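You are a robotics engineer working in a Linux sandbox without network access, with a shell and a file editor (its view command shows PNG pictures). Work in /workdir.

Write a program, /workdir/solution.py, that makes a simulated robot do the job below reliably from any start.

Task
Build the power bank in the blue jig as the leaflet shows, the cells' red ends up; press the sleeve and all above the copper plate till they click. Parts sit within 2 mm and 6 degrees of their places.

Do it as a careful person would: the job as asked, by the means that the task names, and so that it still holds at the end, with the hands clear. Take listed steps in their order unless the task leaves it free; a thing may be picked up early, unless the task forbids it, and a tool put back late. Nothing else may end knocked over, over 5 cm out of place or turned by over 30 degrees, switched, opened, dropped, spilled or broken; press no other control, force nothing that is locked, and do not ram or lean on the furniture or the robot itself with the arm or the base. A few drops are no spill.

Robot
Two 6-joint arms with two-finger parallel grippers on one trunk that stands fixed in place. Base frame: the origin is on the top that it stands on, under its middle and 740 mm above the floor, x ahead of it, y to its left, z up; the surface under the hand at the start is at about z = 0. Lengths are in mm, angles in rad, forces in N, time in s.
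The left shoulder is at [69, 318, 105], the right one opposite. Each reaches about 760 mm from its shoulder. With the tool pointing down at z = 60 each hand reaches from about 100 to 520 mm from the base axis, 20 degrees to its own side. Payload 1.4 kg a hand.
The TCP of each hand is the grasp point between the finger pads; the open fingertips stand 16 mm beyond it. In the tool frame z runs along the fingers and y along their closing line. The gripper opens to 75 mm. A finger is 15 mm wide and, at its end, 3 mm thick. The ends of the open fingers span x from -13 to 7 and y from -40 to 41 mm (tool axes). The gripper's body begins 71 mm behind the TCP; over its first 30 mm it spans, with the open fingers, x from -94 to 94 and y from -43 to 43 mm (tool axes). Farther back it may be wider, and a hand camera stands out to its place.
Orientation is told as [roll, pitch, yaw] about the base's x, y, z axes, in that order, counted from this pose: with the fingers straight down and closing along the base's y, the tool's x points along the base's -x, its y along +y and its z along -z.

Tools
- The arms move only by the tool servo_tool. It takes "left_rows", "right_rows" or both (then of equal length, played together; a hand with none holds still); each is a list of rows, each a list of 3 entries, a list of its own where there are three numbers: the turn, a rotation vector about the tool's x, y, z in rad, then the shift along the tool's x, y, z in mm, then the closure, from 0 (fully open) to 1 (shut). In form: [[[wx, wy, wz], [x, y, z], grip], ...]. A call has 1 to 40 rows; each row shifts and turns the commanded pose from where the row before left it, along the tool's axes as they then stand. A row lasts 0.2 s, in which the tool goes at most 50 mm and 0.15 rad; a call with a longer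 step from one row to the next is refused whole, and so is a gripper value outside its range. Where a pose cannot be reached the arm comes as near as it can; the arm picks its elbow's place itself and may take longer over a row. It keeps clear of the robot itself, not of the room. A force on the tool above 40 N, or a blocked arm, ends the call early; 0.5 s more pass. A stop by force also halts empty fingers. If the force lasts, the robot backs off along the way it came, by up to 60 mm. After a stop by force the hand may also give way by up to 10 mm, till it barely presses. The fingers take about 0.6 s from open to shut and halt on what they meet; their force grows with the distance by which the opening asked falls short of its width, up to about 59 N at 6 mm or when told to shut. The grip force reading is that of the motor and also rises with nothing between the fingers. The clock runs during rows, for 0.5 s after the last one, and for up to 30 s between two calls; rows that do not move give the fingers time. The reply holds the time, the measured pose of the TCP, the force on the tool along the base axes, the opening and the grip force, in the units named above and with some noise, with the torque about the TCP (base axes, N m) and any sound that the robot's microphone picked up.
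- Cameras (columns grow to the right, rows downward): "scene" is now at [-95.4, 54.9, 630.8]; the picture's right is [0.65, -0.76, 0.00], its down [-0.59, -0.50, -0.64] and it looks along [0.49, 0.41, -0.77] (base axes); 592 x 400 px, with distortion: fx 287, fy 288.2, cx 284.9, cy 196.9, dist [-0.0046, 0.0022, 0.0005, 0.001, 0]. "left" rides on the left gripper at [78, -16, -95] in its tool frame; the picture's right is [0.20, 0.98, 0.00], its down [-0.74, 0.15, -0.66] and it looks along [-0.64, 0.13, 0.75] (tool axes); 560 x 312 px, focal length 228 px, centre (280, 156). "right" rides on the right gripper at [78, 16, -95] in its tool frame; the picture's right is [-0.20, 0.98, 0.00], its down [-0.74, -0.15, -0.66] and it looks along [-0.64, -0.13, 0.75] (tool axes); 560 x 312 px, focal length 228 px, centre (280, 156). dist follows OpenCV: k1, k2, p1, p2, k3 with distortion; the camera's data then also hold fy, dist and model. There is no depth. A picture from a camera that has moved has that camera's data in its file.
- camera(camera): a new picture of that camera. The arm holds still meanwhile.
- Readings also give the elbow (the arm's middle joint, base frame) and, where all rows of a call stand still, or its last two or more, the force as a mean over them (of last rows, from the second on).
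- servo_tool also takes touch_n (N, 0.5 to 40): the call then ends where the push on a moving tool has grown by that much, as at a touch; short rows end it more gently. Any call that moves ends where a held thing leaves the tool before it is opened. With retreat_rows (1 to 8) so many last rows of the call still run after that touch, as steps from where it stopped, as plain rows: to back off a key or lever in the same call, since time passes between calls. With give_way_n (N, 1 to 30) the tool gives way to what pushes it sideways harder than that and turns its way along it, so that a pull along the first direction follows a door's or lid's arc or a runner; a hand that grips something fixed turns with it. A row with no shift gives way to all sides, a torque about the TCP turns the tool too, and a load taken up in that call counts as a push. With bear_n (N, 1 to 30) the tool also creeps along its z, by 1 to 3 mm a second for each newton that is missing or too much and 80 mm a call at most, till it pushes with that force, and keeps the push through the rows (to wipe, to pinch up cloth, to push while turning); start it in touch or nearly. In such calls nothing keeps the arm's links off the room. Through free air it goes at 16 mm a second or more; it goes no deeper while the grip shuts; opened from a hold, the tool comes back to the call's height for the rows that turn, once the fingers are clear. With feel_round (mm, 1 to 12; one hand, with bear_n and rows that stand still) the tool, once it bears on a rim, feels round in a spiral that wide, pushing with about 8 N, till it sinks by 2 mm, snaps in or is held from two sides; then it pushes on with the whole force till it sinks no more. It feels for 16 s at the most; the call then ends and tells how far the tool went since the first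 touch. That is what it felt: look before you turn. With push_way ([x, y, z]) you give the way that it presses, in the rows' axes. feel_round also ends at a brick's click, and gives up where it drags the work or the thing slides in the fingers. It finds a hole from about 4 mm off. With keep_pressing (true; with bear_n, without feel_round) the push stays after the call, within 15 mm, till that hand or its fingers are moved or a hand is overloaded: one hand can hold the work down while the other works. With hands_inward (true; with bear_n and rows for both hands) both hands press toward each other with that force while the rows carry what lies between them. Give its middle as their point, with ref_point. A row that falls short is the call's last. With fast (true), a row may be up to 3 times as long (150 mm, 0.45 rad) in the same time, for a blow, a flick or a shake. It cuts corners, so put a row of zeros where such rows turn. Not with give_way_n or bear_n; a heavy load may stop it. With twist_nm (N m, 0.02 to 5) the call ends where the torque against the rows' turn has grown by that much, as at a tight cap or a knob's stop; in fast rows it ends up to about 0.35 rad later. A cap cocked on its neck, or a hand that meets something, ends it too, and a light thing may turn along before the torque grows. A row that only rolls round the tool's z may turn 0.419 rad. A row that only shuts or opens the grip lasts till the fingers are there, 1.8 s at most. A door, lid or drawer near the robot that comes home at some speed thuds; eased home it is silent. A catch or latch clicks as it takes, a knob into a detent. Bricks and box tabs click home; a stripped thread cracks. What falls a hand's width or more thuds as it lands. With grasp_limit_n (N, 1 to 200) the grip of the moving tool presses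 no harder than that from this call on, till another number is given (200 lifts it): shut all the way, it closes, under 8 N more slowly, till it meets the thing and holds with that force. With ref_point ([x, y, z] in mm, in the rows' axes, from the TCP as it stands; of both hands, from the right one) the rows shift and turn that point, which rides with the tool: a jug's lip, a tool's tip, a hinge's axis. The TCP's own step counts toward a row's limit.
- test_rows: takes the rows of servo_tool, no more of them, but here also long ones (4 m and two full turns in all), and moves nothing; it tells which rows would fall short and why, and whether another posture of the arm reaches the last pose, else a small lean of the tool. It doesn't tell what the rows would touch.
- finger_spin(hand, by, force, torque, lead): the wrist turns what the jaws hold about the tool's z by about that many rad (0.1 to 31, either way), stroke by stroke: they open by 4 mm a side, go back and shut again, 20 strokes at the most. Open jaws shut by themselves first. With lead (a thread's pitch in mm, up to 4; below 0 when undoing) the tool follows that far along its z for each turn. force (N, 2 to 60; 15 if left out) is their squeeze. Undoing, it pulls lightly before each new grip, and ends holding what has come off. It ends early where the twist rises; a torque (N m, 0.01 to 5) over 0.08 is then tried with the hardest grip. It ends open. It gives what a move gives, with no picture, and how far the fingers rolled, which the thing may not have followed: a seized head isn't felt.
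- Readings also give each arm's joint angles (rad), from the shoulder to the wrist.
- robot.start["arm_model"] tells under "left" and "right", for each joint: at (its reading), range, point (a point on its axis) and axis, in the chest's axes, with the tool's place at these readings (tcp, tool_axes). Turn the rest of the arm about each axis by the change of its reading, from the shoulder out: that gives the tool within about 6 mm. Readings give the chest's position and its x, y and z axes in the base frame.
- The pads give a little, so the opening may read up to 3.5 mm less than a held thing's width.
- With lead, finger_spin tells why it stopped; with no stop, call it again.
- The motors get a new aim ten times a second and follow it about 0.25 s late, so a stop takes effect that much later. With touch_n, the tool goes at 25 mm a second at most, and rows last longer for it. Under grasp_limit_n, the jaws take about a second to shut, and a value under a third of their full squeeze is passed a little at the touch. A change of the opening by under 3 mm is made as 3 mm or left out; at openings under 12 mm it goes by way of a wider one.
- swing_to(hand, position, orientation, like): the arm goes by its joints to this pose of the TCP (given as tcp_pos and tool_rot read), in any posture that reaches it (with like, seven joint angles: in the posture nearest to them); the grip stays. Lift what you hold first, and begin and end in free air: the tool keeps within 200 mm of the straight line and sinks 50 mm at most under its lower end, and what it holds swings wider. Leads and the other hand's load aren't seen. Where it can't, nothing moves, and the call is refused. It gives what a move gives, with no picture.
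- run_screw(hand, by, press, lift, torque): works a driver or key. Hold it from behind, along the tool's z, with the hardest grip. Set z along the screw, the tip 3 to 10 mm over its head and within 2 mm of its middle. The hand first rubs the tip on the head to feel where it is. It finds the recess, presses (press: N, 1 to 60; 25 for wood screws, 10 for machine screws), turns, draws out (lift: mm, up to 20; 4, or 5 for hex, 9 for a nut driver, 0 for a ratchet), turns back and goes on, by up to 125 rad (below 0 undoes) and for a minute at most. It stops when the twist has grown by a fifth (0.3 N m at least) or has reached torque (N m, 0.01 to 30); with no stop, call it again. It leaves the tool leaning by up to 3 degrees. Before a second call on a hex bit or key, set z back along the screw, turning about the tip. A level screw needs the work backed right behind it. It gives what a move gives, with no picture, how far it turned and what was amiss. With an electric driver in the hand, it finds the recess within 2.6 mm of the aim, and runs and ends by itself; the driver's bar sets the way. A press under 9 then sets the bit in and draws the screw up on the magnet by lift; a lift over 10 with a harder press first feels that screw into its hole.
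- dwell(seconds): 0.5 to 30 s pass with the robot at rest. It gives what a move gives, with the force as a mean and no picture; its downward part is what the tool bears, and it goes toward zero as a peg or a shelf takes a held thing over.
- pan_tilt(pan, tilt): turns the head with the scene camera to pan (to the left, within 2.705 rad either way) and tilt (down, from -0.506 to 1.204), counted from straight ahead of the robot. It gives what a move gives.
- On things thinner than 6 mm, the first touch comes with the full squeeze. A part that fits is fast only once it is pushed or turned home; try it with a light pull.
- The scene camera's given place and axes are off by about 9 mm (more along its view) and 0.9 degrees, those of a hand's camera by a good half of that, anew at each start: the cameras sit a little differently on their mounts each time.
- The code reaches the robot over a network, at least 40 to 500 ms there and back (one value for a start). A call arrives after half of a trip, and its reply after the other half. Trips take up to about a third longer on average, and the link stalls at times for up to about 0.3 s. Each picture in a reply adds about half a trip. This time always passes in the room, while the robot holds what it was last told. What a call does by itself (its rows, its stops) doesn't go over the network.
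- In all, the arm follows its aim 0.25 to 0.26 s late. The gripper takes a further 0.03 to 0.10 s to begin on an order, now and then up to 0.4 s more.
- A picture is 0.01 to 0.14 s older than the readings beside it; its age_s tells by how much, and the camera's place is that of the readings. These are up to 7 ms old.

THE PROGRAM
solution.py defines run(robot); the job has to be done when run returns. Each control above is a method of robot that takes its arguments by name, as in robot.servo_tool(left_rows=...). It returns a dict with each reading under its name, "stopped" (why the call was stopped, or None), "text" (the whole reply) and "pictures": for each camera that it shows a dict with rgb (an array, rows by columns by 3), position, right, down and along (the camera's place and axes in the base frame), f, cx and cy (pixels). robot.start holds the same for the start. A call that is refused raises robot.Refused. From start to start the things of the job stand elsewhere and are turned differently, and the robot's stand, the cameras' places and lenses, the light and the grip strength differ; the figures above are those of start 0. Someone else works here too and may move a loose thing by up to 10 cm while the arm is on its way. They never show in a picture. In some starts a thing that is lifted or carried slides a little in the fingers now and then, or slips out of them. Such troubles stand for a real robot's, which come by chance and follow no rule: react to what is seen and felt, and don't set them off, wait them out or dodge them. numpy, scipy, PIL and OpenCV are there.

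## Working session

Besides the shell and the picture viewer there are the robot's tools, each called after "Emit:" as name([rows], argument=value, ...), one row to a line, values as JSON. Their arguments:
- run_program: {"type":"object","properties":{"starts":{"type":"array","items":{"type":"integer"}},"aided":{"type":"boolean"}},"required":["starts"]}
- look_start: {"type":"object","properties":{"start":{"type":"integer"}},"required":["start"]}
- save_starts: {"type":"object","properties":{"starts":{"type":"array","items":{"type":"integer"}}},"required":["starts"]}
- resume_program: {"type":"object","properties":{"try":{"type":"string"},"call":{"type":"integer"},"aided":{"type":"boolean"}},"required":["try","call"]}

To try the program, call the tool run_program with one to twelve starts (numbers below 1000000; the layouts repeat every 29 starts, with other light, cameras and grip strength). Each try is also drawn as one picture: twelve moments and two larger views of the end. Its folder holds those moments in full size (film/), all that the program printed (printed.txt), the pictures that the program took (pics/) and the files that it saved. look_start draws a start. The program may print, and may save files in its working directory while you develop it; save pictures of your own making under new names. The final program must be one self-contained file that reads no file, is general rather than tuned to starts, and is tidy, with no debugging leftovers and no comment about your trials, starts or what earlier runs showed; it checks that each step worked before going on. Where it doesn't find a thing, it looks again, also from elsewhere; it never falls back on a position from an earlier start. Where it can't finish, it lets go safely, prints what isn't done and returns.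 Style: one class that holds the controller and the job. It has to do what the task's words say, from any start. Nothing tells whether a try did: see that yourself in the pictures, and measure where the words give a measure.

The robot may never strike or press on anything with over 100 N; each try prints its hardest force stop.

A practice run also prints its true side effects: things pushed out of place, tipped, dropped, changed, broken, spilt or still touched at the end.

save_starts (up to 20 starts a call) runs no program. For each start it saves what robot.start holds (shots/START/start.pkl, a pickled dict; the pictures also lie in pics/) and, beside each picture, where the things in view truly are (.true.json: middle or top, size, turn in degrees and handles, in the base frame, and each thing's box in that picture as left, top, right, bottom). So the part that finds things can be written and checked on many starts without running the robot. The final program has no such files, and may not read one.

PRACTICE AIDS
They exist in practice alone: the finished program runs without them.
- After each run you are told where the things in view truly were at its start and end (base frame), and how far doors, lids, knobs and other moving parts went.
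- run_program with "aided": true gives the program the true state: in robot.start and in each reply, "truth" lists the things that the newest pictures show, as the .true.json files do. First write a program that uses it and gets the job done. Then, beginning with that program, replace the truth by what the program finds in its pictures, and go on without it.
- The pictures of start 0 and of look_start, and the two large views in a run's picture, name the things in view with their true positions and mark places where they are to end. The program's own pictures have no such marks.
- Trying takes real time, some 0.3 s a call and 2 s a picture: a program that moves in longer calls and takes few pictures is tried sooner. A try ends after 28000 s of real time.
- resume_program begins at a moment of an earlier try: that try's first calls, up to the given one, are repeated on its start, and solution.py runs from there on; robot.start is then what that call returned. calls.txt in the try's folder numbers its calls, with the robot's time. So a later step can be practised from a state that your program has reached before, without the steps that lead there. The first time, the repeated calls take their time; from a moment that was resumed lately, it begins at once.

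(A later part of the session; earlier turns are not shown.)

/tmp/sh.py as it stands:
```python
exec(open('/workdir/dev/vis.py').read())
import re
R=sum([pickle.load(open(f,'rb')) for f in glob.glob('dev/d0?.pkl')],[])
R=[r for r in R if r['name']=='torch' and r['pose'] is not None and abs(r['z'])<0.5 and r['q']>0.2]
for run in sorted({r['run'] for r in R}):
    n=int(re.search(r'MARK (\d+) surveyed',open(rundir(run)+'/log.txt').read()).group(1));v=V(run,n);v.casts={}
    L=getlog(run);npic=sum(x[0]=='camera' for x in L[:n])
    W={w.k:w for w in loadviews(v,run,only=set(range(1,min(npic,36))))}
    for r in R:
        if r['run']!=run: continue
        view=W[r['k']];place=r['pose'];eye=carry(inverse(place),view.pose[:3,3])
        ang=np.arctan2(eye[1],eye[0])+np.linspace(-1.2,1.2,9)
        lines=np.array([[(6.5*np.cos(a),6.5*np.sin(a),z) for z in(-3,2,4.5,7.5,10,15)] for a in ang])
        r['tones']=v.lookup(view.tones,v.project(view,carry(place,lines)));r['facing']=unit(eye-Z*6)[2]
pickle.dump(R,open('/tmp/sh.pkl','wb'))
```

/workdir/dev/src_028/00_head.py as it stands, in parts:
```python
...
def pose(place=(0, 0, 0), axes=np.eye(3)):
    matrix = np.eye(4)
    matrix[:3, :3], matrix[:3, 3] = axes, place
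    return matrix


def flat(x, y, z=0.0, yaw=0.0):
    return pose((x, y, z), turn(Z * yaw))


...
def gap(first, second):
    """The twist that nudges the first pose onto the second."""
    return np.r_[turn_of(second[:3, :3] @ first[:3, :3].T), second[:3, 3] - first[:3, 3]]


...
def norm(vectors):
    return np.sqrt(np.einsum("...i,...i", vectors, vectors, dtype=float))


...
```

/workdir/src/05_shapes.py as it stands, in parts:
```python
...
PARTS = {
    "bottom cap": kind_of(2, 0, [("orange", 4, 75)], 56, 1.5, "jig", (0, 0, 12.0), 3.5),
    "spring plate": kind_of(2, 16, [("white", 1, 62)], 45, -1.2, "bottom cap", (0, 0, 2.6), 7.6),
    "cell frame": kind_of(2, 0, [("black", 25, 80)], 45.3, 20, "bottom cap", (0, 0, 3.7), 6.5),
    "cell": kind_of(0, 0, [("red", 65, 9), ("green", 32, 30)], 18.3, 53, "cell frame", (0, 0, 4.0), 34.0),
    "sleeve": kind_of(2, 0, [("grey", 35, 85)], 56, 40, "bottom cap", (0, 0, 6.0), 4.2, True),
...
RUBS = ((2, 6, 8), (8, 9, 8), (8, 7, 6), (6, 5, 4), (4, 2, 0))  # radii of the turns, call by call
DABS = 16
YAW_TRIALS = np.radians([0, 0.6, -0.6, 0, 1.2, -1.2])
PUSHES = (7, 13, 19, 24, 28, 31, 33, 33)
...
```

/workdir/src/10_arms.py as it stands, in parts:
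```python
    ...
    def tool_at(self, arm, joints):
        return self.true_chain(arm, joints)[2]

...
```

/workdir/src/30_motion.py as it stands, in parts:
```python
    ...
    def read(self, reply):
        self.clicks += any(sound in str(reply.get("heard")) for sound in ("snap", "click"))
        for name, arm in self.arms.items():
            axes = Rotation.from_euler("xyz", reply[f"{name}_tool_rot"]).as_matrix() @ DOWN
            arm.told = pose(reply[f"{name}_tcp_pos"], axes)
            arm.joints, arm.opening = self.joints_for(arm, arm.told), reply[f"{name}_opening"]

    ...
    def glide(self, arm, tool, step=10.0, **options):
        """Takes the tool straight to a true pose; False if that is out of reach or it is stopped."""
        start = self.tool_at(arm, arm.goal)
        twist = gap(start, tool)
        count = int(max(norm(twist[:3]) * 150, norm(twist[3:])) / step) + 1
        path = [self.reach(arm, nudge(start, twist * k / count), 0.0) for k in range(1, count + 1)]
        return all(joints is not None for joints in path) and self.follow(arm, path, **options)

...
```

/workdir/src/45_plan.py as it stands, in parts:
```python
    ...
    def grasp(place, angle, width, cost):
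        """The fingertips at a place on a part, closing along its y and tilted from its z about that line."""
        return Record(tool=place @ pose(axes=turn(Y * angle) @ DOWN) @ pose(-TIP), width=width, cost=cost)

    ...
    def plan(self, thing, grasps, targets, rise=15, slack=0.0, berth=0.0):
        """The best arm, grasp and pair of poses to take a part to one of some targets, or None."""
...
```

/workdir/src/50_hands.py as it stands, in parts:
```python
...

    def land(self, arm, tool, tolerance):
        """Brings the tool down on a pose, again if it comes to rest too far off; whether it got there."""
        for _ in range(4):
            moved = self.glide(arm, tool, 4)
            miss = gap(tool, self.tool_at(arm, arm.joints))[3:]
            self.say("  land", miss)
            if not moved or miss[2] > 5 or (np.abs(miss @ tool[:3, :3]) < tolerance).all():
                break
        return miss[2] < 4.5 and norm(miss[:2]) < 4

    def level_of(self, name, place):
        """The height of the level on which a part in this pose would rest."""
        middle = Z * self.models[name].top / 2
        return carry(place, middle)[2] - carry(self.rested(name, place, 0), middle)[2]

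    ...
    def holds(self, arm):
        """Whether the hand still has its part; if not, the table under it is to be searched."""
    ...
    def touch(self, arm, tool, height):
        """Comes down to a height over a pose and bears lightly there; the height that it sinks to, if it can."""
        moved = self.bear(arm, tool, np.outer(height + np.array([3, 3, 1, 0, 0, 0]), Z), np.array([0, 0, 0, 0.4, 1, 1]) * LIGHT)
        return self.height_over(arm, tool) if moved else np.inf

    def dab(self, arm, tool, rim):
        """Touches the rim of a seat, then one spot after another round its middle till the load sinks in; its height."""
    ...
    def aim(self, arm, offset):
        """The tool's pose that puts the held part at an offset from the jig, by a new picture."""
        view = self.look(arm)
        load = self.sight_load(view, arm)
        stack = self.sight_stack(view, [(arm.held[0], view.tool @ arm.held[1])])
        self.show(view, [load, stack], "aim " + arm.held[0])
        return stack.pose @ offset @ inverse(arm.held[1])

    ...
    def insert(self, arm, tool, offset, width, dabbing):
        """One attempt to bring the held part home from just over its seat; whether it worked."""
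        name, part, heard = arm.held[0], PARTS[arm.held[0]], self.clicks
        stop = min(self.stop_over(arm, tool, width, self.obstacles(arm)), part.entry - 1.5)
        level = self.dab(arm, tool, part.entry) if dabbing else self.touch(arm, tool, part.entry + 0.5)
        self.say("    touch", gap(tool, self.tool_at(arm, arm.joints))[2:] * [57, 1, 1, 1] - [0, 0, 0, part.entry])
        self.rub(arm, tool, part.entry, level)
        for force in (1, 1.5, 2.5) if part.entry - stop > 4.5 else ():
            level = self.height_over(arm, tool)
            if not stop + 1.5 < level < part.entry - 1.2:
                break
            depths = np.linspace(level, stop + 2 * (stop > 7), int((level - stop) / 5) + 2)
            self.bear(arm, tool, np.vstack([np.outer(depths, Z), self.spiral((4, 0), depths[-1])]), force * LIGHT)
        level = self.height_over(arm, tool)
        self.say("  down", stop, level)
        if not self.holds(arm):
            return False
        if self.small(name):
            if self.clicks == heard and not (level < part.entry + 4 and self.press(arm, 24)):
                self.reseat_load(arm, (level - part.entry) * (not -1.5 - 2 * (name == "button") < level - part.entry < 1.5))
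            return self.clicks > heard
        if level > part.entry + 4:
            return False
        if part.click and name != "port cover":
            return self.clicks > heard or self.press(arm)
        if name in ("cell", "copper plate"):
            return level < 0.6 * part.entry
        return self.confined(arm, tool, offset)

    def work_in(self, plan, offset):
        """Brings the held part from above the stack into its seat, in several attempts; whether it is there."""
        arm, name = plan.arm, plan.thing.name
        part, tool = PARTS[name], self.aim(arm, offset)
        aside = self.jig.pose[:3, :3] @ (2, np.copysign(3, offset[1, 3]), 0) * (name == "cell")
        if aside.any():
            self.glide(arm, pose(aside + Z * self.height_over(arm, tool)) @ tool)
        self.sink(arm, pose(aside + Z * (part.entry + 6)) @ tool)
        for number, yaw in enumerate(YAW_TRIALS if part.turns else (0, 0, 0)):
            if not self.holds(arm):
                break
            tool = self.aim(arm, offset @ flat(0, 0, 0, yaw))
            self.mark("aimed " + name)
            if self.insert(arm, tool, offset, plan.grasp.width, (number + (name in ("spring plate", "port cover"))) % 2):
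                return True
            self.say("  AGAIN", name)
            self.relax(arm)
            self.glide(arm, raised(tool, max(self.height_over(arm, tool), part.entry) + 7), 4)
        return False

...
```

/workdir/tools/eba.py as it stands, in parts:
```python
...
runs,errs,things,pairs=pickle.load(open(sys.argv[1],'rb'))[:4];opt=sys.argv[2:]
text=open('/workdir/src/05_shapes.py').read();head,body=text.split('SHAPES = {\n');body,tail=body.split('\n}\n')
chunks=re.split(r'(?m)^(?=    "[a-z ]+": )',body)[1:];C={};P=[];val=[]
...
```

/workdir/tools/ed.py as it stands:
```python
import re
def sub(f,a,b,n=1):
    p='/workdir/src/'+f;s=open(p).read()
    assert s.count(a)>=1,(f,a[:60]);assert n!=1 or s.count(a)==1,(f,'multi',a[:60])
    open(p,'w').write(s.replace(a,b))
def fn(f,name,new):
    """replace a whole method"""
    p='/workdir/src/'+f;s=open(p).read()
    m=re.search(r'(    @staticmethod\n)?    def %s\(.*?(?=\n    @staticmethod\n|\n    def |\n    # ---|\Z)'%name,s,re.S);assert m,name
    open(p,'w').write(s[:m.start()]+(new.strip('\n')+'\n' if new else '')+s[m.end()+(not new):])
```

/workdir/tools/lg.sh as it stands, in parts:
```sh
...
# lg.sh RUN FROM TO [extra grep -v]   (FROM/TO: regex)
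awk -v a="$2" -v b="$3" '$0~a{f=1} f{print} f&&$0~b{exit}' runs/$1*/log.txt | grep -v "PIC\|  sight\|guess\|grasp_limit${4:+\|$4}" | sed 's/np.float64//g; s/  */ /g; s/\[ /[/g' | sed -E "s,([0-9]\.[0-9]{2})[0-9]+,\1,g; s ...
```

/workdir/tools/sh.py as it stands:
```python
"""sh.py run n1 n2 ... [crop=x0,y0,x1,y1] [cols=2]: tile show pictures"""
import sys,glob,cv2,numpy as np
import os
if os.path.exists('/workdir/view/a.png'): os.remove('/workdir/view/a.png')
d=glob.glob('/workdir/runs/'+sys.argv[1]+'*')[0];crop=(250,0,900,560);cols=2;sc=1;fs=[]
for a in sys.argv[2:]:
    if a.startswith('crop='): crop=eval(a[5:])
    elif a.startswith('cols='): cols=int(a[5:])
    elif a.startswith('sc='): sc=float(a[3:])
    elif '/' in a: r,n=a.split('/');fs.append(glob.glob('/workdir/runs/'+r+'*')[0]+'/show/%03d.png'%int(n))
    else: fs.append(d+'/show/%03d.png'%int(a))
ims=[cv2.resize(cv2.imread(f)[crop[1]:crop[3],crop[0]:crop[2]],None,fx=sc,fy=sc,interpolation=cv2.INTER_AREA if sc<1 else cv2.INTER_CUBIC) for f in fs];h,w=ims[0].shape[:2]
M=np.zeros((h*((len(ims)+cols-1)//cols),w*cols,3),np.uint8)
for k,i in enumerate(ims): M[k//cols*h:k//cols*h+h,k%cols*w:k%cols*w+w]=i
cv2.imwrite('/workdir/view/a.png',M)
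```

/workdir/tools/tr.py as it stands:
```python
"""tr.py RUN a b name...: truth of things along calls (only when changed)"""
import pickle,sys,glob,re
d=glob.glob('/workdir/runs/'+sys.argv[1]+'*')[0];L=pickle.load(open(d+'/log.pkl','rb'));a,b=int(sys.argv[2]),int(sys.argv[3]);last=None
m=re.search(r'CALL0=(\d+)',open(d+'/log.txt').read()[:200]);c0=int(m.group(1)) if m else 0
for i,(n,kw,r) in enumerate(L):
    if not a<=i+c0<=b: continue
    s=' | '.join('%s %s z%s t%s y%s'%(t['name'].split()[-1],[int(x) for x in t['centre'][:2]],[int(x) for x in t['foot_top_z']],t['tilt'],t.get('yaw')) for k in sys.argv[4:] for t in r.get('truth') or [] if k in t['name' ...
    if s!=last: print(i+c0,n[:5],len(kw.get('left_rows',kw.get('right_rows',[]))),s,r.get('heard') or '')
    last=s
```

```bash
cd /workdir && cat > /tmp/e2.py <<'E'
exec(open('/workdir/tools/ed.py').read())
fn('50_hands.py','dab','''    def dab(self, arm, tool, offset):
        """Touches the rim of a seat, then its middle by one picture after another, till the load sinks in; its height."""
        rim, drift = PARTS[arm.held[0]].entry, np.zeros(3)
        levels = [self.touch(arm, pose((2, 2, 0)) @ tool, rim + 0.5)]
        while len(levels) <= DABS and np.median(levels) - 1.2 < levels[-1] < rim + 4 and self.holds(arm):
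            shift = (gap(tool, self.aim(arm, offset))[3:] + self.chance.normal(0, 0.3, 3)) * (1, 1, 0)
            levels.append(self.touch(arm, pose(shift - drift) @ tool, np.median(levels) + 0.3))
            drift += 0.4 * gap(pose(shift) @ tool, self.tool_at(arm, arm.joints))[3:] * (1, 1, 0)
            self.say("    dab", shift[:2], gap(tool, self.tool_at(arm, arm.joints))[3:] - [0, 0, rim])
        return levels[-1]
''')
fn('50_hands.py','land','''    def land(self, arm, tool, tolerance):
        """Brings the tool down on a pose, again from above if it comes to rest too far off; whether it got there."""
        lead = np.zeros(3)
        for attempt in range(5):
            if attempt:
                self.glide(arm, pose(lead + Z * 5) @ tool, 4)
            moved = self.glide(arm, pose(lead) @ tool, 4)
            miss = gap(tool, self.tool_at(arm, arm.joints))[3:]
            self.say("  land", miss)
            if not moved or miss[2] > 5 or (np.abs(miss @ tool[:3, :3]) < tolerance).all():
                break
            lead = np.clip(lead - 0.4 * miss, -1.5, 1.5)
        return miss[2] < 4.5 and norm(miss[:2]) < 4
''')
sub('50_hands.py',"self.dab(arm, tool, part.entry) if","self.dab(arm, tool, offset) if")
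sub('50_hands.py','(number + (name in ("spring plate", "port cover"))) % 2','number % 2')
sub('50_hands.py','''            tool = self.aim(arm, offset @ flat(0, 0, 0, yaw))
''','''            turned = offset @ flat(0, 0, 0, yaw)
            tool = self.aim(arm, turned)
''')
sub('50_hands.py','self.insert(arm, tool, offset, plan.grasp.width','self.insert(arm, tool, turned, plan.grasp.width')
sub('05_shapes.py','DABS = 16','DABS = 8')
sub('05_shapes.py','np.radians([0, 0.6, -0.6, 0, 1.2, -1.2])','np.radians([0, 0, 0.6, -0.6, -1.2, 0.6, 1.2])')
E
python /tmp/e2.py; for r in 123 124 130 142; do echo == $r;  grep -v "sight\|guess" runs/030_start$r/log.txt | sed -n '/built board/,/built button/p' | grep -v "PIC\|rub\|press\|stack\|touch\|down\|aimed\|load\|AGAIN\|land\|explore" | sed -e 's/np.float64//g; s/array//g' -e 's/\([0-9]\.[0-9][0-9]\)[0-9]*/\1/g' | cut -c1-140 | head -64 | tail -n +$([ $r = 142 ] && echo 1 || echo 8) | head -42; done
```

```text
== 123
   #440 r n=1 {'grasp_limit_n': 55} pos [426.4, -260.0, 19.8] F [-0.8, -0.1, 0.4] op 8.5  
  put -2.63
PLAN button right 3.96 [ 314.25 -130.45    0.  ] [ 0.  0. -1.] 27
  stands [(0.92, 1.0), (0.92, 1.0), (0.92, 1.0), (0.35, 0.0), (0.25, -0.0), (0.9, 1.0), (0.92, 1.0), (0.32, 0.0), (0.3, 0.0)]
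  spot button 0.95 1.0 [ 1.49 -1.26 -5.64  0.86  0.33 -0.51]
  spot button 0.93 1.0 [  1.81  -2.96 -24.39   1.31   0.06  -0.21]
  ground 4.0 -1.44 -1.0
  grounded 0.08 [  0.     0.   -17.48   0.2    0.08  -0.44]
   #462 r n=1 {'grasp_limit_n': 55} pos [311.7, -118.8, 23.2] F [-0.5, 0.6, -0.6] op 8.5  
  put 1.55
TURN
SHIFT button [ 315.16 -128.78   13.6 ] ('right', (11.82), ([315.  , -31.74,   8.  ]), (-0.24), ([0.53, 0.  , 0.85]))
  stands [(0.74, 1.0), (0.89, 1.0), (0.75, 1.0), (0.46, -0.2), (0.41, 0.1), (0.91, 1.0), (0.75, 1.0), (0.19, 0.1), (0.17, -0.0)]
  spot button 0.57 1.0 [-2.31 -0.69 -4.96 -0.4  -0.96 -2.62]
  spot button 0.6 1.0 [ 1.3   1.77 31.37  0.84 -1.77 -1.98]
  BLOCKED
  MISSED button 26.5
SHIFT button [ 315.67 -128.33   14.52] ('right', (12.29), ([315.  , -31.74,   8.  ]), (-0.24), ([0.53, 0.  , 0.85]))
  stands [(0.72, 1.0), (0.9, 1.0), (0.73, 1.0), (0.55, -0.1), (0.43, 0.1), (0.92, 1.0), (0.73, 1.0), (0.19, -0.0), (0.45, 0.1)]
  spot button 0.6 1.0 [ 0.49 -1.65 10.88  0.38 -0.74 -2.4 ]
  BLOCKED
  MISSED button 26.5
SHIFT button [ 316.85 -128.45   12.6 ] ('left', (14.04), ([275.29, 247.91,  10.32]), (-0.43), ([-0.53,  0.  ,  0.85]))
  stands [(0.78, 1.0), (0.81, 1.0), (0.43, -0.1), (0.74, 1.0), (0.43, -0.2), (0.82, 1.0), (0.7, 1.0), (0.48, -0.1), (0.34, -0.0)]
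  spot button 0.85 1.0 [-3.32 -2.76 -6.99  2.41 -1.76 -4.77]
  spot button 0.8 1.0 [-1.01 -0.93 29.87  2.46 -4.91 -4.64]
  BLOCKED
  MISSED button 27.5
SHIFT button [ 315.22 -130.35   12.83] ('left', (13.34), ([275.29, 247.91,  10.32]), (-0.43), ([-0.53,  0.  ,  0.85]))
  stands [(0.68, 1.0), (0.84, 1.0), (0.69, 1.0), (0.29, -0.0), (0.19, 0.1), (0.84, 1.0), (0.69, 1.0), (0.44, -0.1), (0.37, -0.0)]
  spot button 0.83 1.0 [-2.79 -0.06  5.19  1.32 -2.19 -3.12]
  spot button 0.81 1.0 [-1.3  -1.16 19.59  1.75 -5.79 -2.38]
  ground 1.21 -0.71 -1.0
  grounded 3.18 [ 0.    0.   19.98  0.73 -2.97  0.29]
  MISSED button 27.5
SHIFT button [ 315.57 -131.1    12.6 ] ('left', (13.64), ([275.29, 247.91,  10.32]), (-0.43), ([-0.53,  0.  ,  0.85]))
  stands [(0.02, 1.0), (0.81, 1.0), (0.75, 1.0), (0.47, -0.1), (0.36, 0.1), (0.81, 1.0), (0.77, 1.0), (0.28, -0.1), (0.17, -0.0)]
  spot button 0.82 1.0 [-2.53  0.03  2.71 -1.05 -2.69 -4.72]
  spot button 0.82 1.0 [-0.89 -0.69 -0.12 -1.07 -5.2  -3.6 ]
  ground 1.2 -1.58 -1.0
  grounded 2.62 [ 0.    0.   17.52 -0.19 -4.18 -0.58]
   #570 l n=1 {'grasp_limit_n': 55} pos [316.5, -125.9, 28.6] F [4.3, -4.6, 1.6] op 8.8  
== 124
   #442 r n=1 {'grasp_limit_n': 55} pos [132.6, -112.3, 24.5] F [0.7, 0.3, 1.3] op 8.3  
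  put -1.31
TURN
SHIFT button [ 137.85 -120.02   13.6 ] ('right', (8.92), ([150. ,  -3.9,   8. ]), (-0.24), ([0.53, 0.  , 0.85]))
  stands [(0.68, 1.0), (0.85, 1.0), (0.68, 1.0), (0.34, -0.2), (0.33, 0.1), (0.84, 1.0), (0.69, 1.0), (0.15, 0.0), (0.06, -0.0)]
  spot button 0.53 1.0 [ 0.89  2.39 -5.38 -0.48 -0.42 -2.25]
  spot button 0.57 1.0 [  1.79   3.26 -13.4   -0.65   0.17  -5.39]
  ground 1.56 2.38 -0.74
  grounded 5.18 [ 0.    0.   -1.64 -0.02  0.02  3.13]
   #499 r n=1 {'grasp_limit_n': 55} pos [142.8, -120.0, 19.7] F [-0.5, -0.3, 1.3] op 8.3  
  put 1.55
SHIFT button [149.86  -2.71   4.85] ('right', (21.71), ([ 195.  , -164.29,    1.42]), (0.95), ([ 0.89,  0.  , -0.45]))
  stands [(0.78, 1.0), (0.81, 1.0), (0.78, 1.0), (0.78, 1.0), (0.66, 0.0), (0.81, 1.0), (0.77, 1.0), (0.77, 1.0), (0.67, -0.0)]
  spot button 0.8 1.0 [-1.65 -0.28 -0.56  0.79  0.11 -4.31]
  MISSED button 26.4
SHIFT button [152.57  -3.11   7.  ] ('right', (32.98), ([ 195.  , -164.29,    1.42]), (0.95), ([ 0.89,  0.  , -0.45]))
  stands [(0.78, 1.0), (0.81, 1.0), (0.79, 1.0), (0.8, 1.0), (0.51, 0.0), (0.8, 1.0), (0.8, 1.0), (0.81, 1.0), (0.48, -0.0)]
  spot button 0.79 1.0 [-0.2   0.23  0.17  0.03  0.29 -3.4 ]
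  spot button 0.79 0.91 [ 4.45  0.06  0.46  0.28 -0.82 -0.15]
  ground -0.76 3.45 0.94
  grounded 2.83 [ 0.    0.   -0.2  -0.33 -0.27  2.51]
   #530 r n=1 {'grasp_limit_n': 55} pos [140.5, 15.7, 22.2] F [1.0, 1.7, -0.5] op 8.3  
  SLID
  put -3.75
PLAN button right 4.56 [ 195.94 -164.21    0.  ] [ 0.14  0.   -0.99] 27
  stands [(0.88, 1.0), (0.89, 1.0), (0.89, 1.0), (0.31, 0.1), (0.19, -0.1), (0.88, 1.0), (0.88, 1.0), (0.22, -0.1), (0.29, 0.1)]
  spot button 0.91 1.0 [ 1.92 -1.28  2.22  1.89 -0.5   0.17]
  spot button 0.89 1.0 [ 1.89 -3.75 -7.23  2.8   0.14 -0.72]
  ground 5.97 1.59 0.96
  grounded 0.99 [ 0.    0.   -2.07 -0.28 -0.14  0.62]
   #552 r n=1 {'grasp_limit_n': 55} pos [191.7, -168.3, 23.1] F [0.3, -0.4, 2.0] op 8.5  
   #565 r n=3 {} pos [250.2, 4.5, 116.1] F [-1.9, -0.8, 11.6] op 8.5  {'heard': 'snap'}
  check 0.72 0.72 43 [ 2.39 -0.95 -0.08  0.03 -0.06  0.82] 0.71
== MARK 570 built button cpu 145 wall 1714 rss 348
== 130
SHIFT button [414.21 134.77   4.45] ('right', (25.26), ([121.72, 132.87,   1.42]), (0.95), ([-0.74,  0.  , -0.67]))
  stands [(0.54, 1.0), (0.54, 1.0), (0.54, 1.0), (0.47, 1.0), (0.55, 1.0)]
  spot button 0.31 0.17 [-0.37 -0.23 -0.04 -0.01  0.03 -0.02]
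  spot button 0.83 1.0 [ 1.44 -1.06  0.73 -0.88  4.22  1.72]
  ground -1.8 -0.96 -0.86
  grounded 1.05 [-0.    0.    0.75 -0.88  1.21 -0.1 ]
   #433 r n=1 {'grasp_limit_n': 55} pos [408.0, 145.2, 26.3] F [2.8, 2.9, 0.5] op 8.7  
  put -3.26
PLAN button left 4.23 [120.91 131.61   0.  ] [ 0.  0. -1.] 27
  stands [(0.88, 1.0), (0.89, 1.0), (0.87, 1.0), (0.29, -0.0), (0.29, -0.0), (0.88, 1.0), (0.88, 1.0), (0.25, 0.0), (0.3, 0.0)]
  spot button 0.84 1.0 [-1.81 -0.43  4.83  0.9  -0.43  0.02]
  spot button 0.87 1.0 [-3.4  -1.14  4.6   1.26 -0.27  0.51]
  ground 7.25 2.01 2.25
  grounded -0.32 [ 0.    0.    7.49  0.07  0.   -0.24]
   #456 l n=1 {'grasp_limit_n': 55} pos [123.5, 122.0, 21.9] F [-1.3, -0.5, 1.2] op 8.4  
  put -0.7
TURN
SHIFT button [122.53 130.94  13.6 ] ('left', (9.11), ([129.71,  91.92,  10.32]), (-0.43), ([0.34, 0.  , 0.94]))
  stands [(0.6, 1.0), (0.8, 1.0), (0.61, 1.0), (0.32, -0.1), (0.31, -0.1), (0.8, 1.0), (0.6, 1.0), (0.31, -0.0), (0.32, -0.0)]
  spot button 0.57 1.0 [ 1.64  1.52 11.18  0.69 -0.05 -2.16]
  spot button 0.58 1.0 [ 2.45  0.4  -2.36  0.68 -0.47 -3.79]
  ground 2.42 2.6 -1.0
  grounded 5.18 [ 0.    0.   -3.68 -0.35  0.33  3.6 ]
   #518 l n=1 {'grasp_limit_n': 55} pos [124.0, 115.3, 20.7] F [-0.5, 0.8, -0.2] op 8.7  
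  put 1.99
SHIFT button [130.91  91.36   4.85] ('left', (10.59), ([133.28,  89.86,   1.42]), (0.95), ([ 0.89,  0.  , -0.45]))
  stands [(0.57, 1.0), (0.55, 1.0), (0.47, 1.0), (0.47, 1.0), (0.71, -0.0), (0.83, 1.0), (0.83, 1.0), (0.8, 1.0), (0.68, -0.0)]
  spot button 0.83 1.0 [-0.17 -1.16 -1.78 -0.31  0.69 -1.61]
  spot button 0.79 1.0 [-1.14 -2.24 -1.77  0.13  0.68  0.83]
  ground 7.02 2.68 5.13
  grounded -2.48 [-0.    0.    0.03  0.24  0.04 -2.45]
   #541 l n=1 {'grasp_limit_n': 55} pos [139.5, 82.6, 16.8] F [-0.9, 1.9, 0.9] op 8.7  
  put 1.48
PLAN button left 3.42 [133.31  89.8    0.  ] [ 0.  0. -1.] 27
  stands [(0.89, 1.0), (0.89, 1.0), (0.9, 1.0), (0.43, 0.1), (0.36, -0.1), (0.89, 1.0), (0.89, 1.0), (0.33, 0.0), (0.32, 0.1)]
  spot button 0.9 1.0 [-1.94 -0.62 -6.1   0.19 -1.18 -0.4 ]
  spot button 0.89 1.0 [ -3.8   -1.67 -20.21   0.08  -1.43   0.31]
  ground 6.5 2.19 1.5
  grounded 0.78 [  0.     0.   -11.83  -0.11   0.34   0.69]
   #562 l n=1 {'grasp_limit_n': 55} pos [135.8, 78.6, 25.0] F [-0.3, -0.5, 0.9] op 8.7  
   #574 l n=3 {} pos [253.2, 196.8, 114.7] F [-0.3, 0.5, 6.2] op 8.7  {'heard': 'snap'}
  check 0.79 0.79 42 [ 0.32 -2.54  0.15 -0.3   0.47  1.19] 0.81
== 142
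== MARK 405 built board cpu 101 wall 1196 rss 326
SHIFT button [ 174.21 -166.79    5.39] ('right', (13.89), ([ 165.  , -174.45,    1.42]), (0.95), ([-0.74,  0.  , -0.67]))
  stands [(0.76, 1.0), (0.77, 1.0), (0.77, 1.0), (0.74, 1.0), (0.82, 0.1)]
  RIVAL
  MISSED button 26.9
PLAN button right 4.28 [ 167.35 -165.99   -1.  ] [ 0.  0. -1.] 27
  stands [(0.59, 1.0), (0.8, -0.0), (0.6, 1.0), (0.82, 0.0), (0.57, 1.0), (0.82, 0.0), (0.78, -0.0), (0.61, 1.0), (0.59, 1.0)]
  RIVAL
  MISSED button 26.9
SHIFT button [ 160.97 -165.79    5.85] ('right', (19.82), ([ 165.  , -174.45,    1.42]), (0.95), ([-0.74,  0.  , -0.67]))
  stands [(0.68, 1.0), (0.63, 1.0), (0.6, 1.0), (0.6, 1.0), (0.73, -0.0)]
  RIVAL
  MISSED button 26.9
PLAN button right 4.51 [ 166.66 -167.31   -1.  ] [ 0.  0. -1.] 27
  stands [(0.46, 1.0), (0.82, -0.0), (0.78, 0.0), (0.43, 1.0), (0.44, 1.0), (0.82, -0.0), (0.77, 0.0), (0.83, -0.0), (0.78, 0.0)]
  RIVAL
  MISSED button 26.9
SHIFT button [ 174.18 -166.86    4.52] ('right', (21.05), ([ 165.  , -174.45,    1.42]), (0.95), ([-0.74,  0.  , -0.67]))
  NEW torch 120 0.04 [ 129.61 -351.31    6.3 ] 1.0 [('torch', 91)]
  stands [(0.8, 1.0), (0.8, 1.0), (0.8, 1.0), (0.79, 1.0), (0.64, 0.0)]
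  spot button 0.87 0.33 [-0.03 -0.61  1.64 -0.65 -0.9  -0.12]
  spot button 0.83 1.0 [-0.28  3.4  -2.46  0.28 -1.81  0.02]
  ground 2.74 2.26 0.89
  grounded 0.64 [-0.   -0.   -0.16 -1.79  1.1   1.37]
   #442 r n=1 {'grasp_limit_n': 55} pos [151.8, -159.7, 20.1] F [0.5, -0.2, 1.1] op 0.0  
  MISSED button 0.0
  NEW button 121 0.42 [ 194.02 -183.51    4.36] 0.0 []
SHIFT button [ 200.58 -180.99    4.96] ('right', (28.37), ([ 135.  , -144.45,    1.42]), (0.95), ([-0.74,  0.  , -0.67]))
  stands [(0.42, 1.0), (0.42, 1.0), (0.42, 1.0), (0.42, 1.0), (0.4, -0.0)]
  spot button 0.0 0.0 [0. 0. 0. 0. 0. 0.]
  GONE button
  MISSED button 21.1
  NEW button 125 0.5 [ 194.74 -182.36    2.98] 0.0 []
SHIFT button [ 199.9  -180.45    5.39] ('right', (34.39), ([ 165.  , -174.45,    1.42]), (0.95), ([-0.74,  0.  , -0.67]))
  stands [(0.42, 1.0), (0.43, 1.0), (0.42, 1.0), (0.41, 1.0), (0.4, 1.0)]
  spot button 0.0 0.0 [0. 0. 0. 0. 0. 0.]
  GONE button
  MISSED button 21.1
  NEW button 131 0.51 [ 193.85 -182.58    4.31] 0.0 []
SHIFT button [ 187.4  -184.71    4.31] ('right', (15.56), ([135.  ,  26.76,   4.85]), (6.12e-17), ([0.94, 0.34, 0.  ]))
  stands [(0.74, 1.0), (0.81, 1.0), (0.74, 1.0), (0.74, 1.0), (0.61, -0.1), (0.81, 1.0), (0.75, 1.0), (0.75, 1.0), (0.58, -0.1)]
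  spot button 0.7 1.0 [ 1.34 -1.4   0.14 -0.72 -0.08 -2.65]
```

```bash
cd /workdir && sed -n '/def seen_edges(/,/def slopes(/p' src/20_vision.py | cut -c1-170; sed -n '/def edges_of(/,/def height_at(/p;/def model_of(/,/return/p' src/20_vision.py | cut -c1-170 | head -90; python tools/tr.py 030_start142 425 446 button; ls runs/030_start142/show | awk '$1+0>425 && $1+0<470' | tr '\n' ' '
```

```text
    def seen_edges(self, view, parts, place, others=()):
        """The edge samples of a rigid group that the view shows, with their pixels and normals."""
        placed = [(name, place @ offset) for name, offset in parts]
        rows = np.vstack([self.edges_of(name, where, view) for name, where in placed])
        total = len(rows)
        for name, where in placed + list(others):
            if name in self.models:
                rows = rows[~self.hides(name, where, view.pose[:3, 3], rows[:, :3])]
                total = len(rows) if any(where is own for _, own in placed) else total
        pixels = self.project(view, rows[:, :3])
        along = self.project(view, rows[:, :3] + 0.1 * rows[:, 3:6]) - pixels
        normals = unit(along[:, ::-1] * (1, -1))
        inward = ((self.project(view, rows[:, :3] + 0.1 * rows[:, 6:9]) - pixels) * normals).sum(1)
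        normals[inward > 0] *= -1
        shown = ((pixels > 2) & (pixels < np.array(view.free.shape[::-1]) - 3)).all(1)
        shown &= self.lookup(view.free, pixels) > 0
        return Record(rows=rows[shown], pixels=pixels[shown], normals=normals[shown],
                      share=shown.sum() / max(total, 1))

    def edge_offers(self, view, seen, reach):
        """Offsets along each sample's normal at which the picture has an edge, and their merit."""
        steps = np.arange(-reach - 2, reach + 2.1, 0.5)
        path = np.float32(seen.pixels[:, None] + steps[:, None] * seen.normals[:, None])
        tangent = np.float32(seen.normals[:, None, ::-1] * (1, -1))
        profile = sum(cv2.remap(view.image, path + shift * tangent, None, cv2.INTER_LINEAR,
                                borderMode=cv2.BORDER_REPLICATE) for shift in (-1, 0, 1)) / 3
        slope = norm(profile[:, 2:] - profile[:, :-2])
        before, peak, after = slope[:, 2:-4], slope[:, 3:-3], slope[:, 4:-2]
        offsets = steps[4:-4] + 0.25 * (before - after) / np.minimum(before - 2 * peak + after, -1e-6)
        strength = (peak / (profile[:, 4:-4].mean(2) + 30)) ** 2
        tones = cv2.remap(view.tones, path, None, cv2.INTER_LINEAR, borderMode=cv2.BORDER_REPLICATE)
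        like = self.likeness(tones, seen.rows[:, 9].astype(int)[:, None])
        inside = np.maximum(like[:, :-8], like[:, 1:-7])
        merit = strength / (strength + EDGE ** 2) * (0.1 + 0.9 * inside)
        merit *= np.where(seen.rows[:, 10:11] > 0, 1 - 0.6 * like[:, 8:], 0.7)
        return offsets, merit * ((peak > before) & (peak >= after))

    @staticmethod
    def slopes(view, seen, origin):
    def model_of(self, layers):
        """A shape's height map, for sight lines and clearances, and samples of its edges."""
        half = np.max([[abs(k.x) + k.length / 2, abs(k.y) + k.width / 2] for k in layers], 0) + 1
        heights = np.full(np.ceil(half[::-1] * 2 * GRID).astype(int), -1.0, np.float32)
        paints, rims, posts = np.full(heights.shape, 99, np.uint8), [], []
        for index, layer in enumerate(layers):
            points = self.rim_of(layer)
            polygon, colour = [np.int32(((points + half) * GRID - 0.5) * 16)], list(COLOURS).index(layer.colour)
            level = layer.high if layer.kind != "hole" else layer.low or -1
            if layer.kind != "mark" and level > heights[int((layer.y + half[1]) * GRID), int((layer.x + half[0]) * GRID)] or layer.kind == "hole":
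                cv2.fillPoly(heights, polygon, level, shift=4)
            cv2.fillPoly(paints, polygon, 99 if layer.kind == "hole" and layer.length < 60 or level < 0 else colour, shift=4)
            sides = np.roll(points, -1, 0) - points
            normals = unit(sides[:, ::-1] * (1, -1)) * (-1 if layer.kind == "hole" else 1)
            along = np.r_[0, np.cumsum(norm(sides))]
            count = int(max(12, along[-1] / SPACING))
            marks = (np.arange(count) + 0.5) * along[-1] / count
            side = np.searchsorted(along, marks) - 1
            places = points[side] + unit(sides[side]) * (marks - along[side])[:, None]
            outline = layer.kind != "hole" and (index == 0 or layer.colour != layers[0].colour)
            outline = outline and layer.colour not in ("steel", "wood")
            tags = [layer.low, layer.high, colour, outline, index]
            rims.append(np.c_[places, normals[side], np.tile(tags, (count, 1))])
            if layer.kind == "solid" and layer.high - layer.low > 3:
                posts.append(np.c_[points, normals, np.tile(tags, (len(points), 1)),
                                   np.roll(normals, 1, 0)])
        top, spots = max(k.high for k in layers), []
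        for colour in np.setdiff1d(paints, 99):
            cells = np.argwhere(cv2.erode(np.uint8(paints == colour), np.ones((11, 11))))
            cells = cells[self.chance.permutation(len(cells))[:len(cells) // 400 + 16]]
            spots.append(np.c_[(cells[:, ::-1] + 0.5) / GRID - half, heights[tuple(cells.T)], np.full(len(cells), colour)])
        return Record(half=half, top=top, heights=heights, inner=cv2.erode(heights, np.ones((4, 4))),
    def edges_of(self, name, place, view):
        """Rows of point, tangent, way into the shape, colour, outline flag, layer for its edges."""
        rows = self.finger_edges(view.opening) if name == "fingers" else self.own_edges(name, place, view)
        rows[:, :9] = (rows[:, :9].reshape(-1, 3) @ place[:3, :3].T).reshape(-1, 9)
        rows[:, :3] += place[:3, 3]
        return rows

    def own_edges(self, name, place, view):
        model, eye = self.models[name], carry(inverse(place), view.pose[:3, 3])
        scale = view.f / norm(eye - Z * model.top / 2)
        rims = model.rims[::int(max(1, 2.2 / (SPACING * scale)))]
        normal = np.c_[rims[:, 2:4], np.zeros(len(rims))]
        tangent, tags = np.cross(Z, normal), rims[:, 6:9]
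        low, high = np.c_[rims[:, :2], rims[:, 4]], np.c_[rims[:, :2], rims[:, 5]]
        facing = (unit(eye - high) * normal).sum(1)
        wall = facing * (rims[:, 5] - rims[:, 4]) * scale
        above, under = eye[2] > rims[:, 5], (eye[2] < 0) & (rims[:, 4] == 0)
        upper = np.c_[high, tangent, np.where(above[:, None], -normal, -Z), tags]
        upper[(wall > 0) & above, 10] = 0
        lower = np.c_[low, tangent, np.where(wall[:, None] > 0, Z, -normal), tags]
        lower[(wall > 0) & under, 10] = 0
        rows = [upper[np.where(above, (wall <= 0) | (wall > 2.2), wall > 0)], lower[(wall > 0) | under]]
        posts = model.posts
        sight = unit(eye[:2] - posts[:, :2])
        after, before = (sight * posts[:, 2:4]).sum(1), (sight * posts[:, 9:11]).sum(1)
        for post in posts[after * before < 0]:
            count = int(max(2, (post[5] - post[4]) * min(1 / SPACING, scale / 2.5)))
            inward = np.r_[-post[2:4] - post[9:11], 0]
            inward -= unit(np.r_[eye[:2] - post[:2], 0]) * (inward[:2] @ unit(eye[:2] - post[:2]))
            levels = post[4] + (post[5] - post[4]) * (np.arange(count) + 0.5) / count
            rows.append(np.c_[np.tile(post[:2], (count, 1)), levels,
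                              np.tile(np.r_[Z, inward, post[6:9]], (count, 1))])
        return np.vstack(rows)

    # ------------------------------------------------------------------ pictures

    def view_of(self, camera, picture):
        rgb, f = np.asarray(picture["rgb"]), picture["f"]
        centre = np.array([picture["cx"], picture["cy"]]) - 0.5
        if "dist" in picture:
            lens = np.array([[f, 0, centre[0]], [0, picture["fy"], centre[1]], [0, 0, 1]])
            even = np.array([[f, 0, centre[0]], [0, f, centre[1]], [0, 0, 1]])
            rgb = cv2.undistort(rgb, lens, np.array(picture["dist"], float), None, even)
        image = cv2.GaussianBlur(rgb.astype(np.float32), (0, 0), 0.5)
        logs = np.log(cv2.GaussianBlur(image, (0, 0), 0.5) + 10)
        tones = np.dstack([logs[..., 0] - logs[..., 1], logs[..., 2] - logs[..., 1], logs.mean(2)])
        sample = tones[::3, ::3].reshape(-1, 3)
        casts = self.casts.setdefault(camera, [])
        wood = np.array([0.16, -0.29, 4.75])
        for _ in range(4):
            near = sample[(norm(sample[:, :2] - wood[:2]) < 0.11) & (sample[:, 2] > 3.9)]
            wood = np.median(near, 0) if len(near) > 300 else wood
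        casts.append(wood)
        tones -= np.median(casts, 0) - (0.16, -0.29, 0)
        tones = np.dstack([tones, cv2.GaussianBlur(tones[..., 0] + tones[..., 1], (0, 0), 1.0)])
        left, _, right = np.linalg.svd(np.c_[picture["right"], picture["down"], picture["along"]])
        told = pose(picture["position"], left @ right)
        return Record(camera=camera, image=image, tones=tones, f=f, centre=centre, told=told,
425 servo 12 cap [166,-166] z[0,10] t90 y72 
442 servo 1 cap [193,-182] z[0,11] t90 y-71 
443 servo 1 cap [193,-182] z[0,10] t90 y-71 
434.png 436.png 453.png 464.png 
```

```bash
cd /workdir && sed -n '/def hides(/,/def before(/p;/def fill(/,/def wrong_end(/p;/def locate(/,/^$/p' src/20_vision.py | cut -c1-170 | head -70; python tools/sh.py 030_start142 434 436 030_start124/491 030_start124/493 crop=400,150,800,500 cols=4 2>&1 | tail -1;  ls runs/030_start124/show | awk '$1+0>485 && $1+0<502' | tr '\n' ' '
```

```text
    def hides(self, name, place, eye, points):
        """Which of the points the shape hides from the eye."""
        model, back = self.models[name], inverse(place)
        start = carry(back, points)
        ray = unit(carry(back, eye) - start) + 1e-9
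        limits = (np.array([np.r_[-model.half, 0], np.r_[model.half, model.top]])[:, None] - start) / ray
        near = np.maximum(limits.min(0).max(1), 1.0)
        far = np.minimum(limits.max(0).min(1), norm(eye - points))
        hidden = far > near
        if hidden.any():
            near, far = near[hidden, None], far[hidden, None]
            steps = near + (far - near) * np.linspace(0, 1, int((far - near).max() / 1.2) + 2)
            path = start[hidden, None] + steps[..., None] * ray[hidden, None]
            below = path[..., 2] < self.height_at(model, model.inner, path) - 0.2
            hidden[hidden] = (below & (path[..., 2] > 0.2)).any(1)
        return hidden

    @staticmethod
    def finger_corners(opening):
        """The corners of both fingers' sections: front inner, front outer, back outer, back inner."""
        corners = FINGER[:, [[1, 3, 0], [1, 4, 0], [2, 4, 0], [2, 3, 0]]] + Y * opening / 2
        return np.array([corners, corners * (1, -1, 1)])

    def finger_edges(self, opening):
        """Edge rows of the open fingers' outline, in the tool frame."""
        rows = []
        for corners in self.finger_corners(opening):
            line = corners[[2, 1, 0, 0, 0, 1, 2], [1, 1, 1, 0, 3, 3, 3]]
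            for first, second, count in zip(line, line[1:], (10, 14, 3, 6, 14, 8)):
                points = first + (np.arange(count)[:, None] + 0.5) / count * (second - first)
                tags = np.r_[unit(second - first), corners[1].mean(0) - (first + second) / 2,
                             list(COLOURS).index("finger"), 1, 0]
                rows.append(np.c_[points, np.tile(tags, (count, 1))])
        return np.vstack(rows)

    def edges_of(self, name, place, view):
        """Rows of point, tangent, way into the shape, colour, outline flag, layer for its edges."""
        rows = self.finger_edges(view.opening) if name == "fingers" else self.own_edges(name, place, view)
        rows[:, :9] = (rows[:, :9].reshape(-1, 3) @ place[:3, :3].T).reshape(-1, 9)
        rows[:, :3] += place[:3, 3]
        return rows

    def own_edges(self, name, place, view):
        model, eye = self.models[name], carry(inverse(place), view.pose[:3, 3])
        scale = view.f / norm(eye - Z * model.top / 2)
        rims = model.rims[::int(max(1, 2.2 / (SPACING * scale)))]
        normal = np.c_[rims[:, 2:4], np.zeros(len(rims))]
        tangent, tags = np.cross(Z, normal), rims[:, 6:9]
        low, high = np.c_[rims[:, :2], rims[:, 4]], np.c_[rims[:, :2], rims[:, 5]]
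        facing = (unit(eye - high) * normal).sum(1)
        wall = facing * (rims[:, 5] - rims[:, 4]) * scale
        above, under = eye[2] > rims[:, 5], (eye[2] < 0) & (rims[:, 4] == 0)
        upper = np.c_[high, tangent, np.where(above[:, None], -normal, -Z), tags]
        upper[(wall > 0) & above, 10] = 0
        lower = np.c_[low, tangent, np.where(wall[:, None] > 0, Z, -normal), tags]
        lower[(wall > 0) & under, 10] = 0
        rows = [upper[np.where(above, (wall <= 0) | (wall > 2.2), wall > 0)], lower[(wall > 0) | under]]
        posts = model.posts
        sight = unit(eye[:2] - posts[:, :2])
        after, before = (sight * posts[:, 2:4]).sum(1), (sight * posts[:, 9:11]).sum(1)
        for post in posts[after * before < 0]:
            count = int(max(2, (post[5] - post[4]) * min(1 / SPACING, scale / 2.5)))
            inward = np.r_[-post[2:4] - post[9:11], 0]
            inward -= unit(np.r_[eye[:2] - post[:2], 0]) * (inward[:2] @ unit(eye[:2] - post[:2]))
            levels = post[4] + (post[5] - post[4]) * (np.arange(count) + 0.5) / count
            rows.append(np.c_[np.tile(post[:2], (count, 1)), levels,
                              np.tile(np.r_[Z, inward, post[6:9]], (count, 1))])
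        return np.vstack(rows)

    # ------------------------------------------------------------------ pictures
491.png 493.png 
```

```bash
cd /workdir && sed -n '/def fill(/,/def wrong_end(/p' src/20_vision.py | cut -c1-170 | head -40; python tools/sh.py 030_start142 434 436 030_start124/491 030_start124/493 crop=250,0,900,624 cols=2 sc=0.8
```

```text
    def fill(self, view, name, place, others=()):
        """How well the faces of a shape show their colours, from 0 to 1."""
        model, eye = self.models[name], carry(inverse(place), view.pose[:3, 3])
        scale = view.f / norm(eye)
        walls = model.rims[(model.rims[:, 8] == 0) & (model.rims[:, 6] != list(COLOURS).index("steel"))][::1 + int(model.radius / 20)]
        facing = (unit(eye - np.c_[walls[:, :2], walls[:, 5]])[:, :2] * walls[:, 2:4]).sum(1)
        walls = walls[(facing > 0.3) & (facing * (walls[:, 5] - walls[:, 4]) * scale > 4)]
        mirrors = (model.spots[:, 3] == list(COLOURS).index("steel")) & (place[2, 2] < 0.5)
        spots = np.vstack([np.c_[walls[:, :2], walls[:, 4:6] @ (1 - k, k), walls[:, 6]] for k in (0.4, 0.7)]
                          + [model.spots[~mirrors]] * int(unit(eye - Z * model.top)[2] > 0.3))
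        points = carry(place, spots[:, :3])
        pixels = self.project(view, points)
        shown = (self.lookup(view.free, pixels) > 0) & ((pixels > 0) & (pixels < view.free.shape[::-1])).all(1)
        for other, where in [(name, place)] + list(others):
            shown[shown] = ~self.hides(other, where, view.pose[:3, 3], points[shown])
        colours = spots[shown, 3].astype(int)
        like = self.likeness(self.lookup(view.tones, pixels[shown]), colours)
        each = [like[colours == colour].mean() for colour in np.unique(colours) if (colours == colour).sum() > 5]
        fill = like.mean() * (0.4 + 0.6 * min(1.0, min(each) / 0.5)) if each else None
        if name == "torch" and abs(place[2, 2]) < 0.5:
            return self.sheen(view, name, place) * (1 if fill is None else fill)
        return 0.8 if fill is None else fill

    def sheen(self, view, name, place):
        """How clearly a lying steel cylinder shows a bright streak from end to end and no farther, from 0 to 1."""
        model, eye = self.models[name], carry(inverse(place), view.pose[:3, 3])
        angles = np.arctan2(eye[1], eye[0]) + np.linspace(-1.2, 1.2, 9)
        levels = model.top * np.array([-0.25, 0.17, 0.38, 0.62, 0.83, 1.25])
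        lines = [[turn(Z * angle) @ (model.half[0] - 1, 0, level) for level in levels] for angle in angles]
        tones = self.lookup(view.tones, self.project(view, carry(place, lines)))
        along, beyond = tones[:, 1:-1], tones[:, [0, -1]]
        streaks = (along[..., 2].min(1) - beyond[..., 2].max(1)) * self.likeness(along, "steel").min(1)
        sheen = np.clip(0.55 + 1.2 * streaks.max() - np.ptp(along[..., 2], axis=1).mean(), 0.2, 1)
        return np.interp(abs(unit(eye - Z * model.top / 2)[2]), (0.75, 0.9), (sheen, 0.8))

    def wrong_end(self, views, name, place):
```

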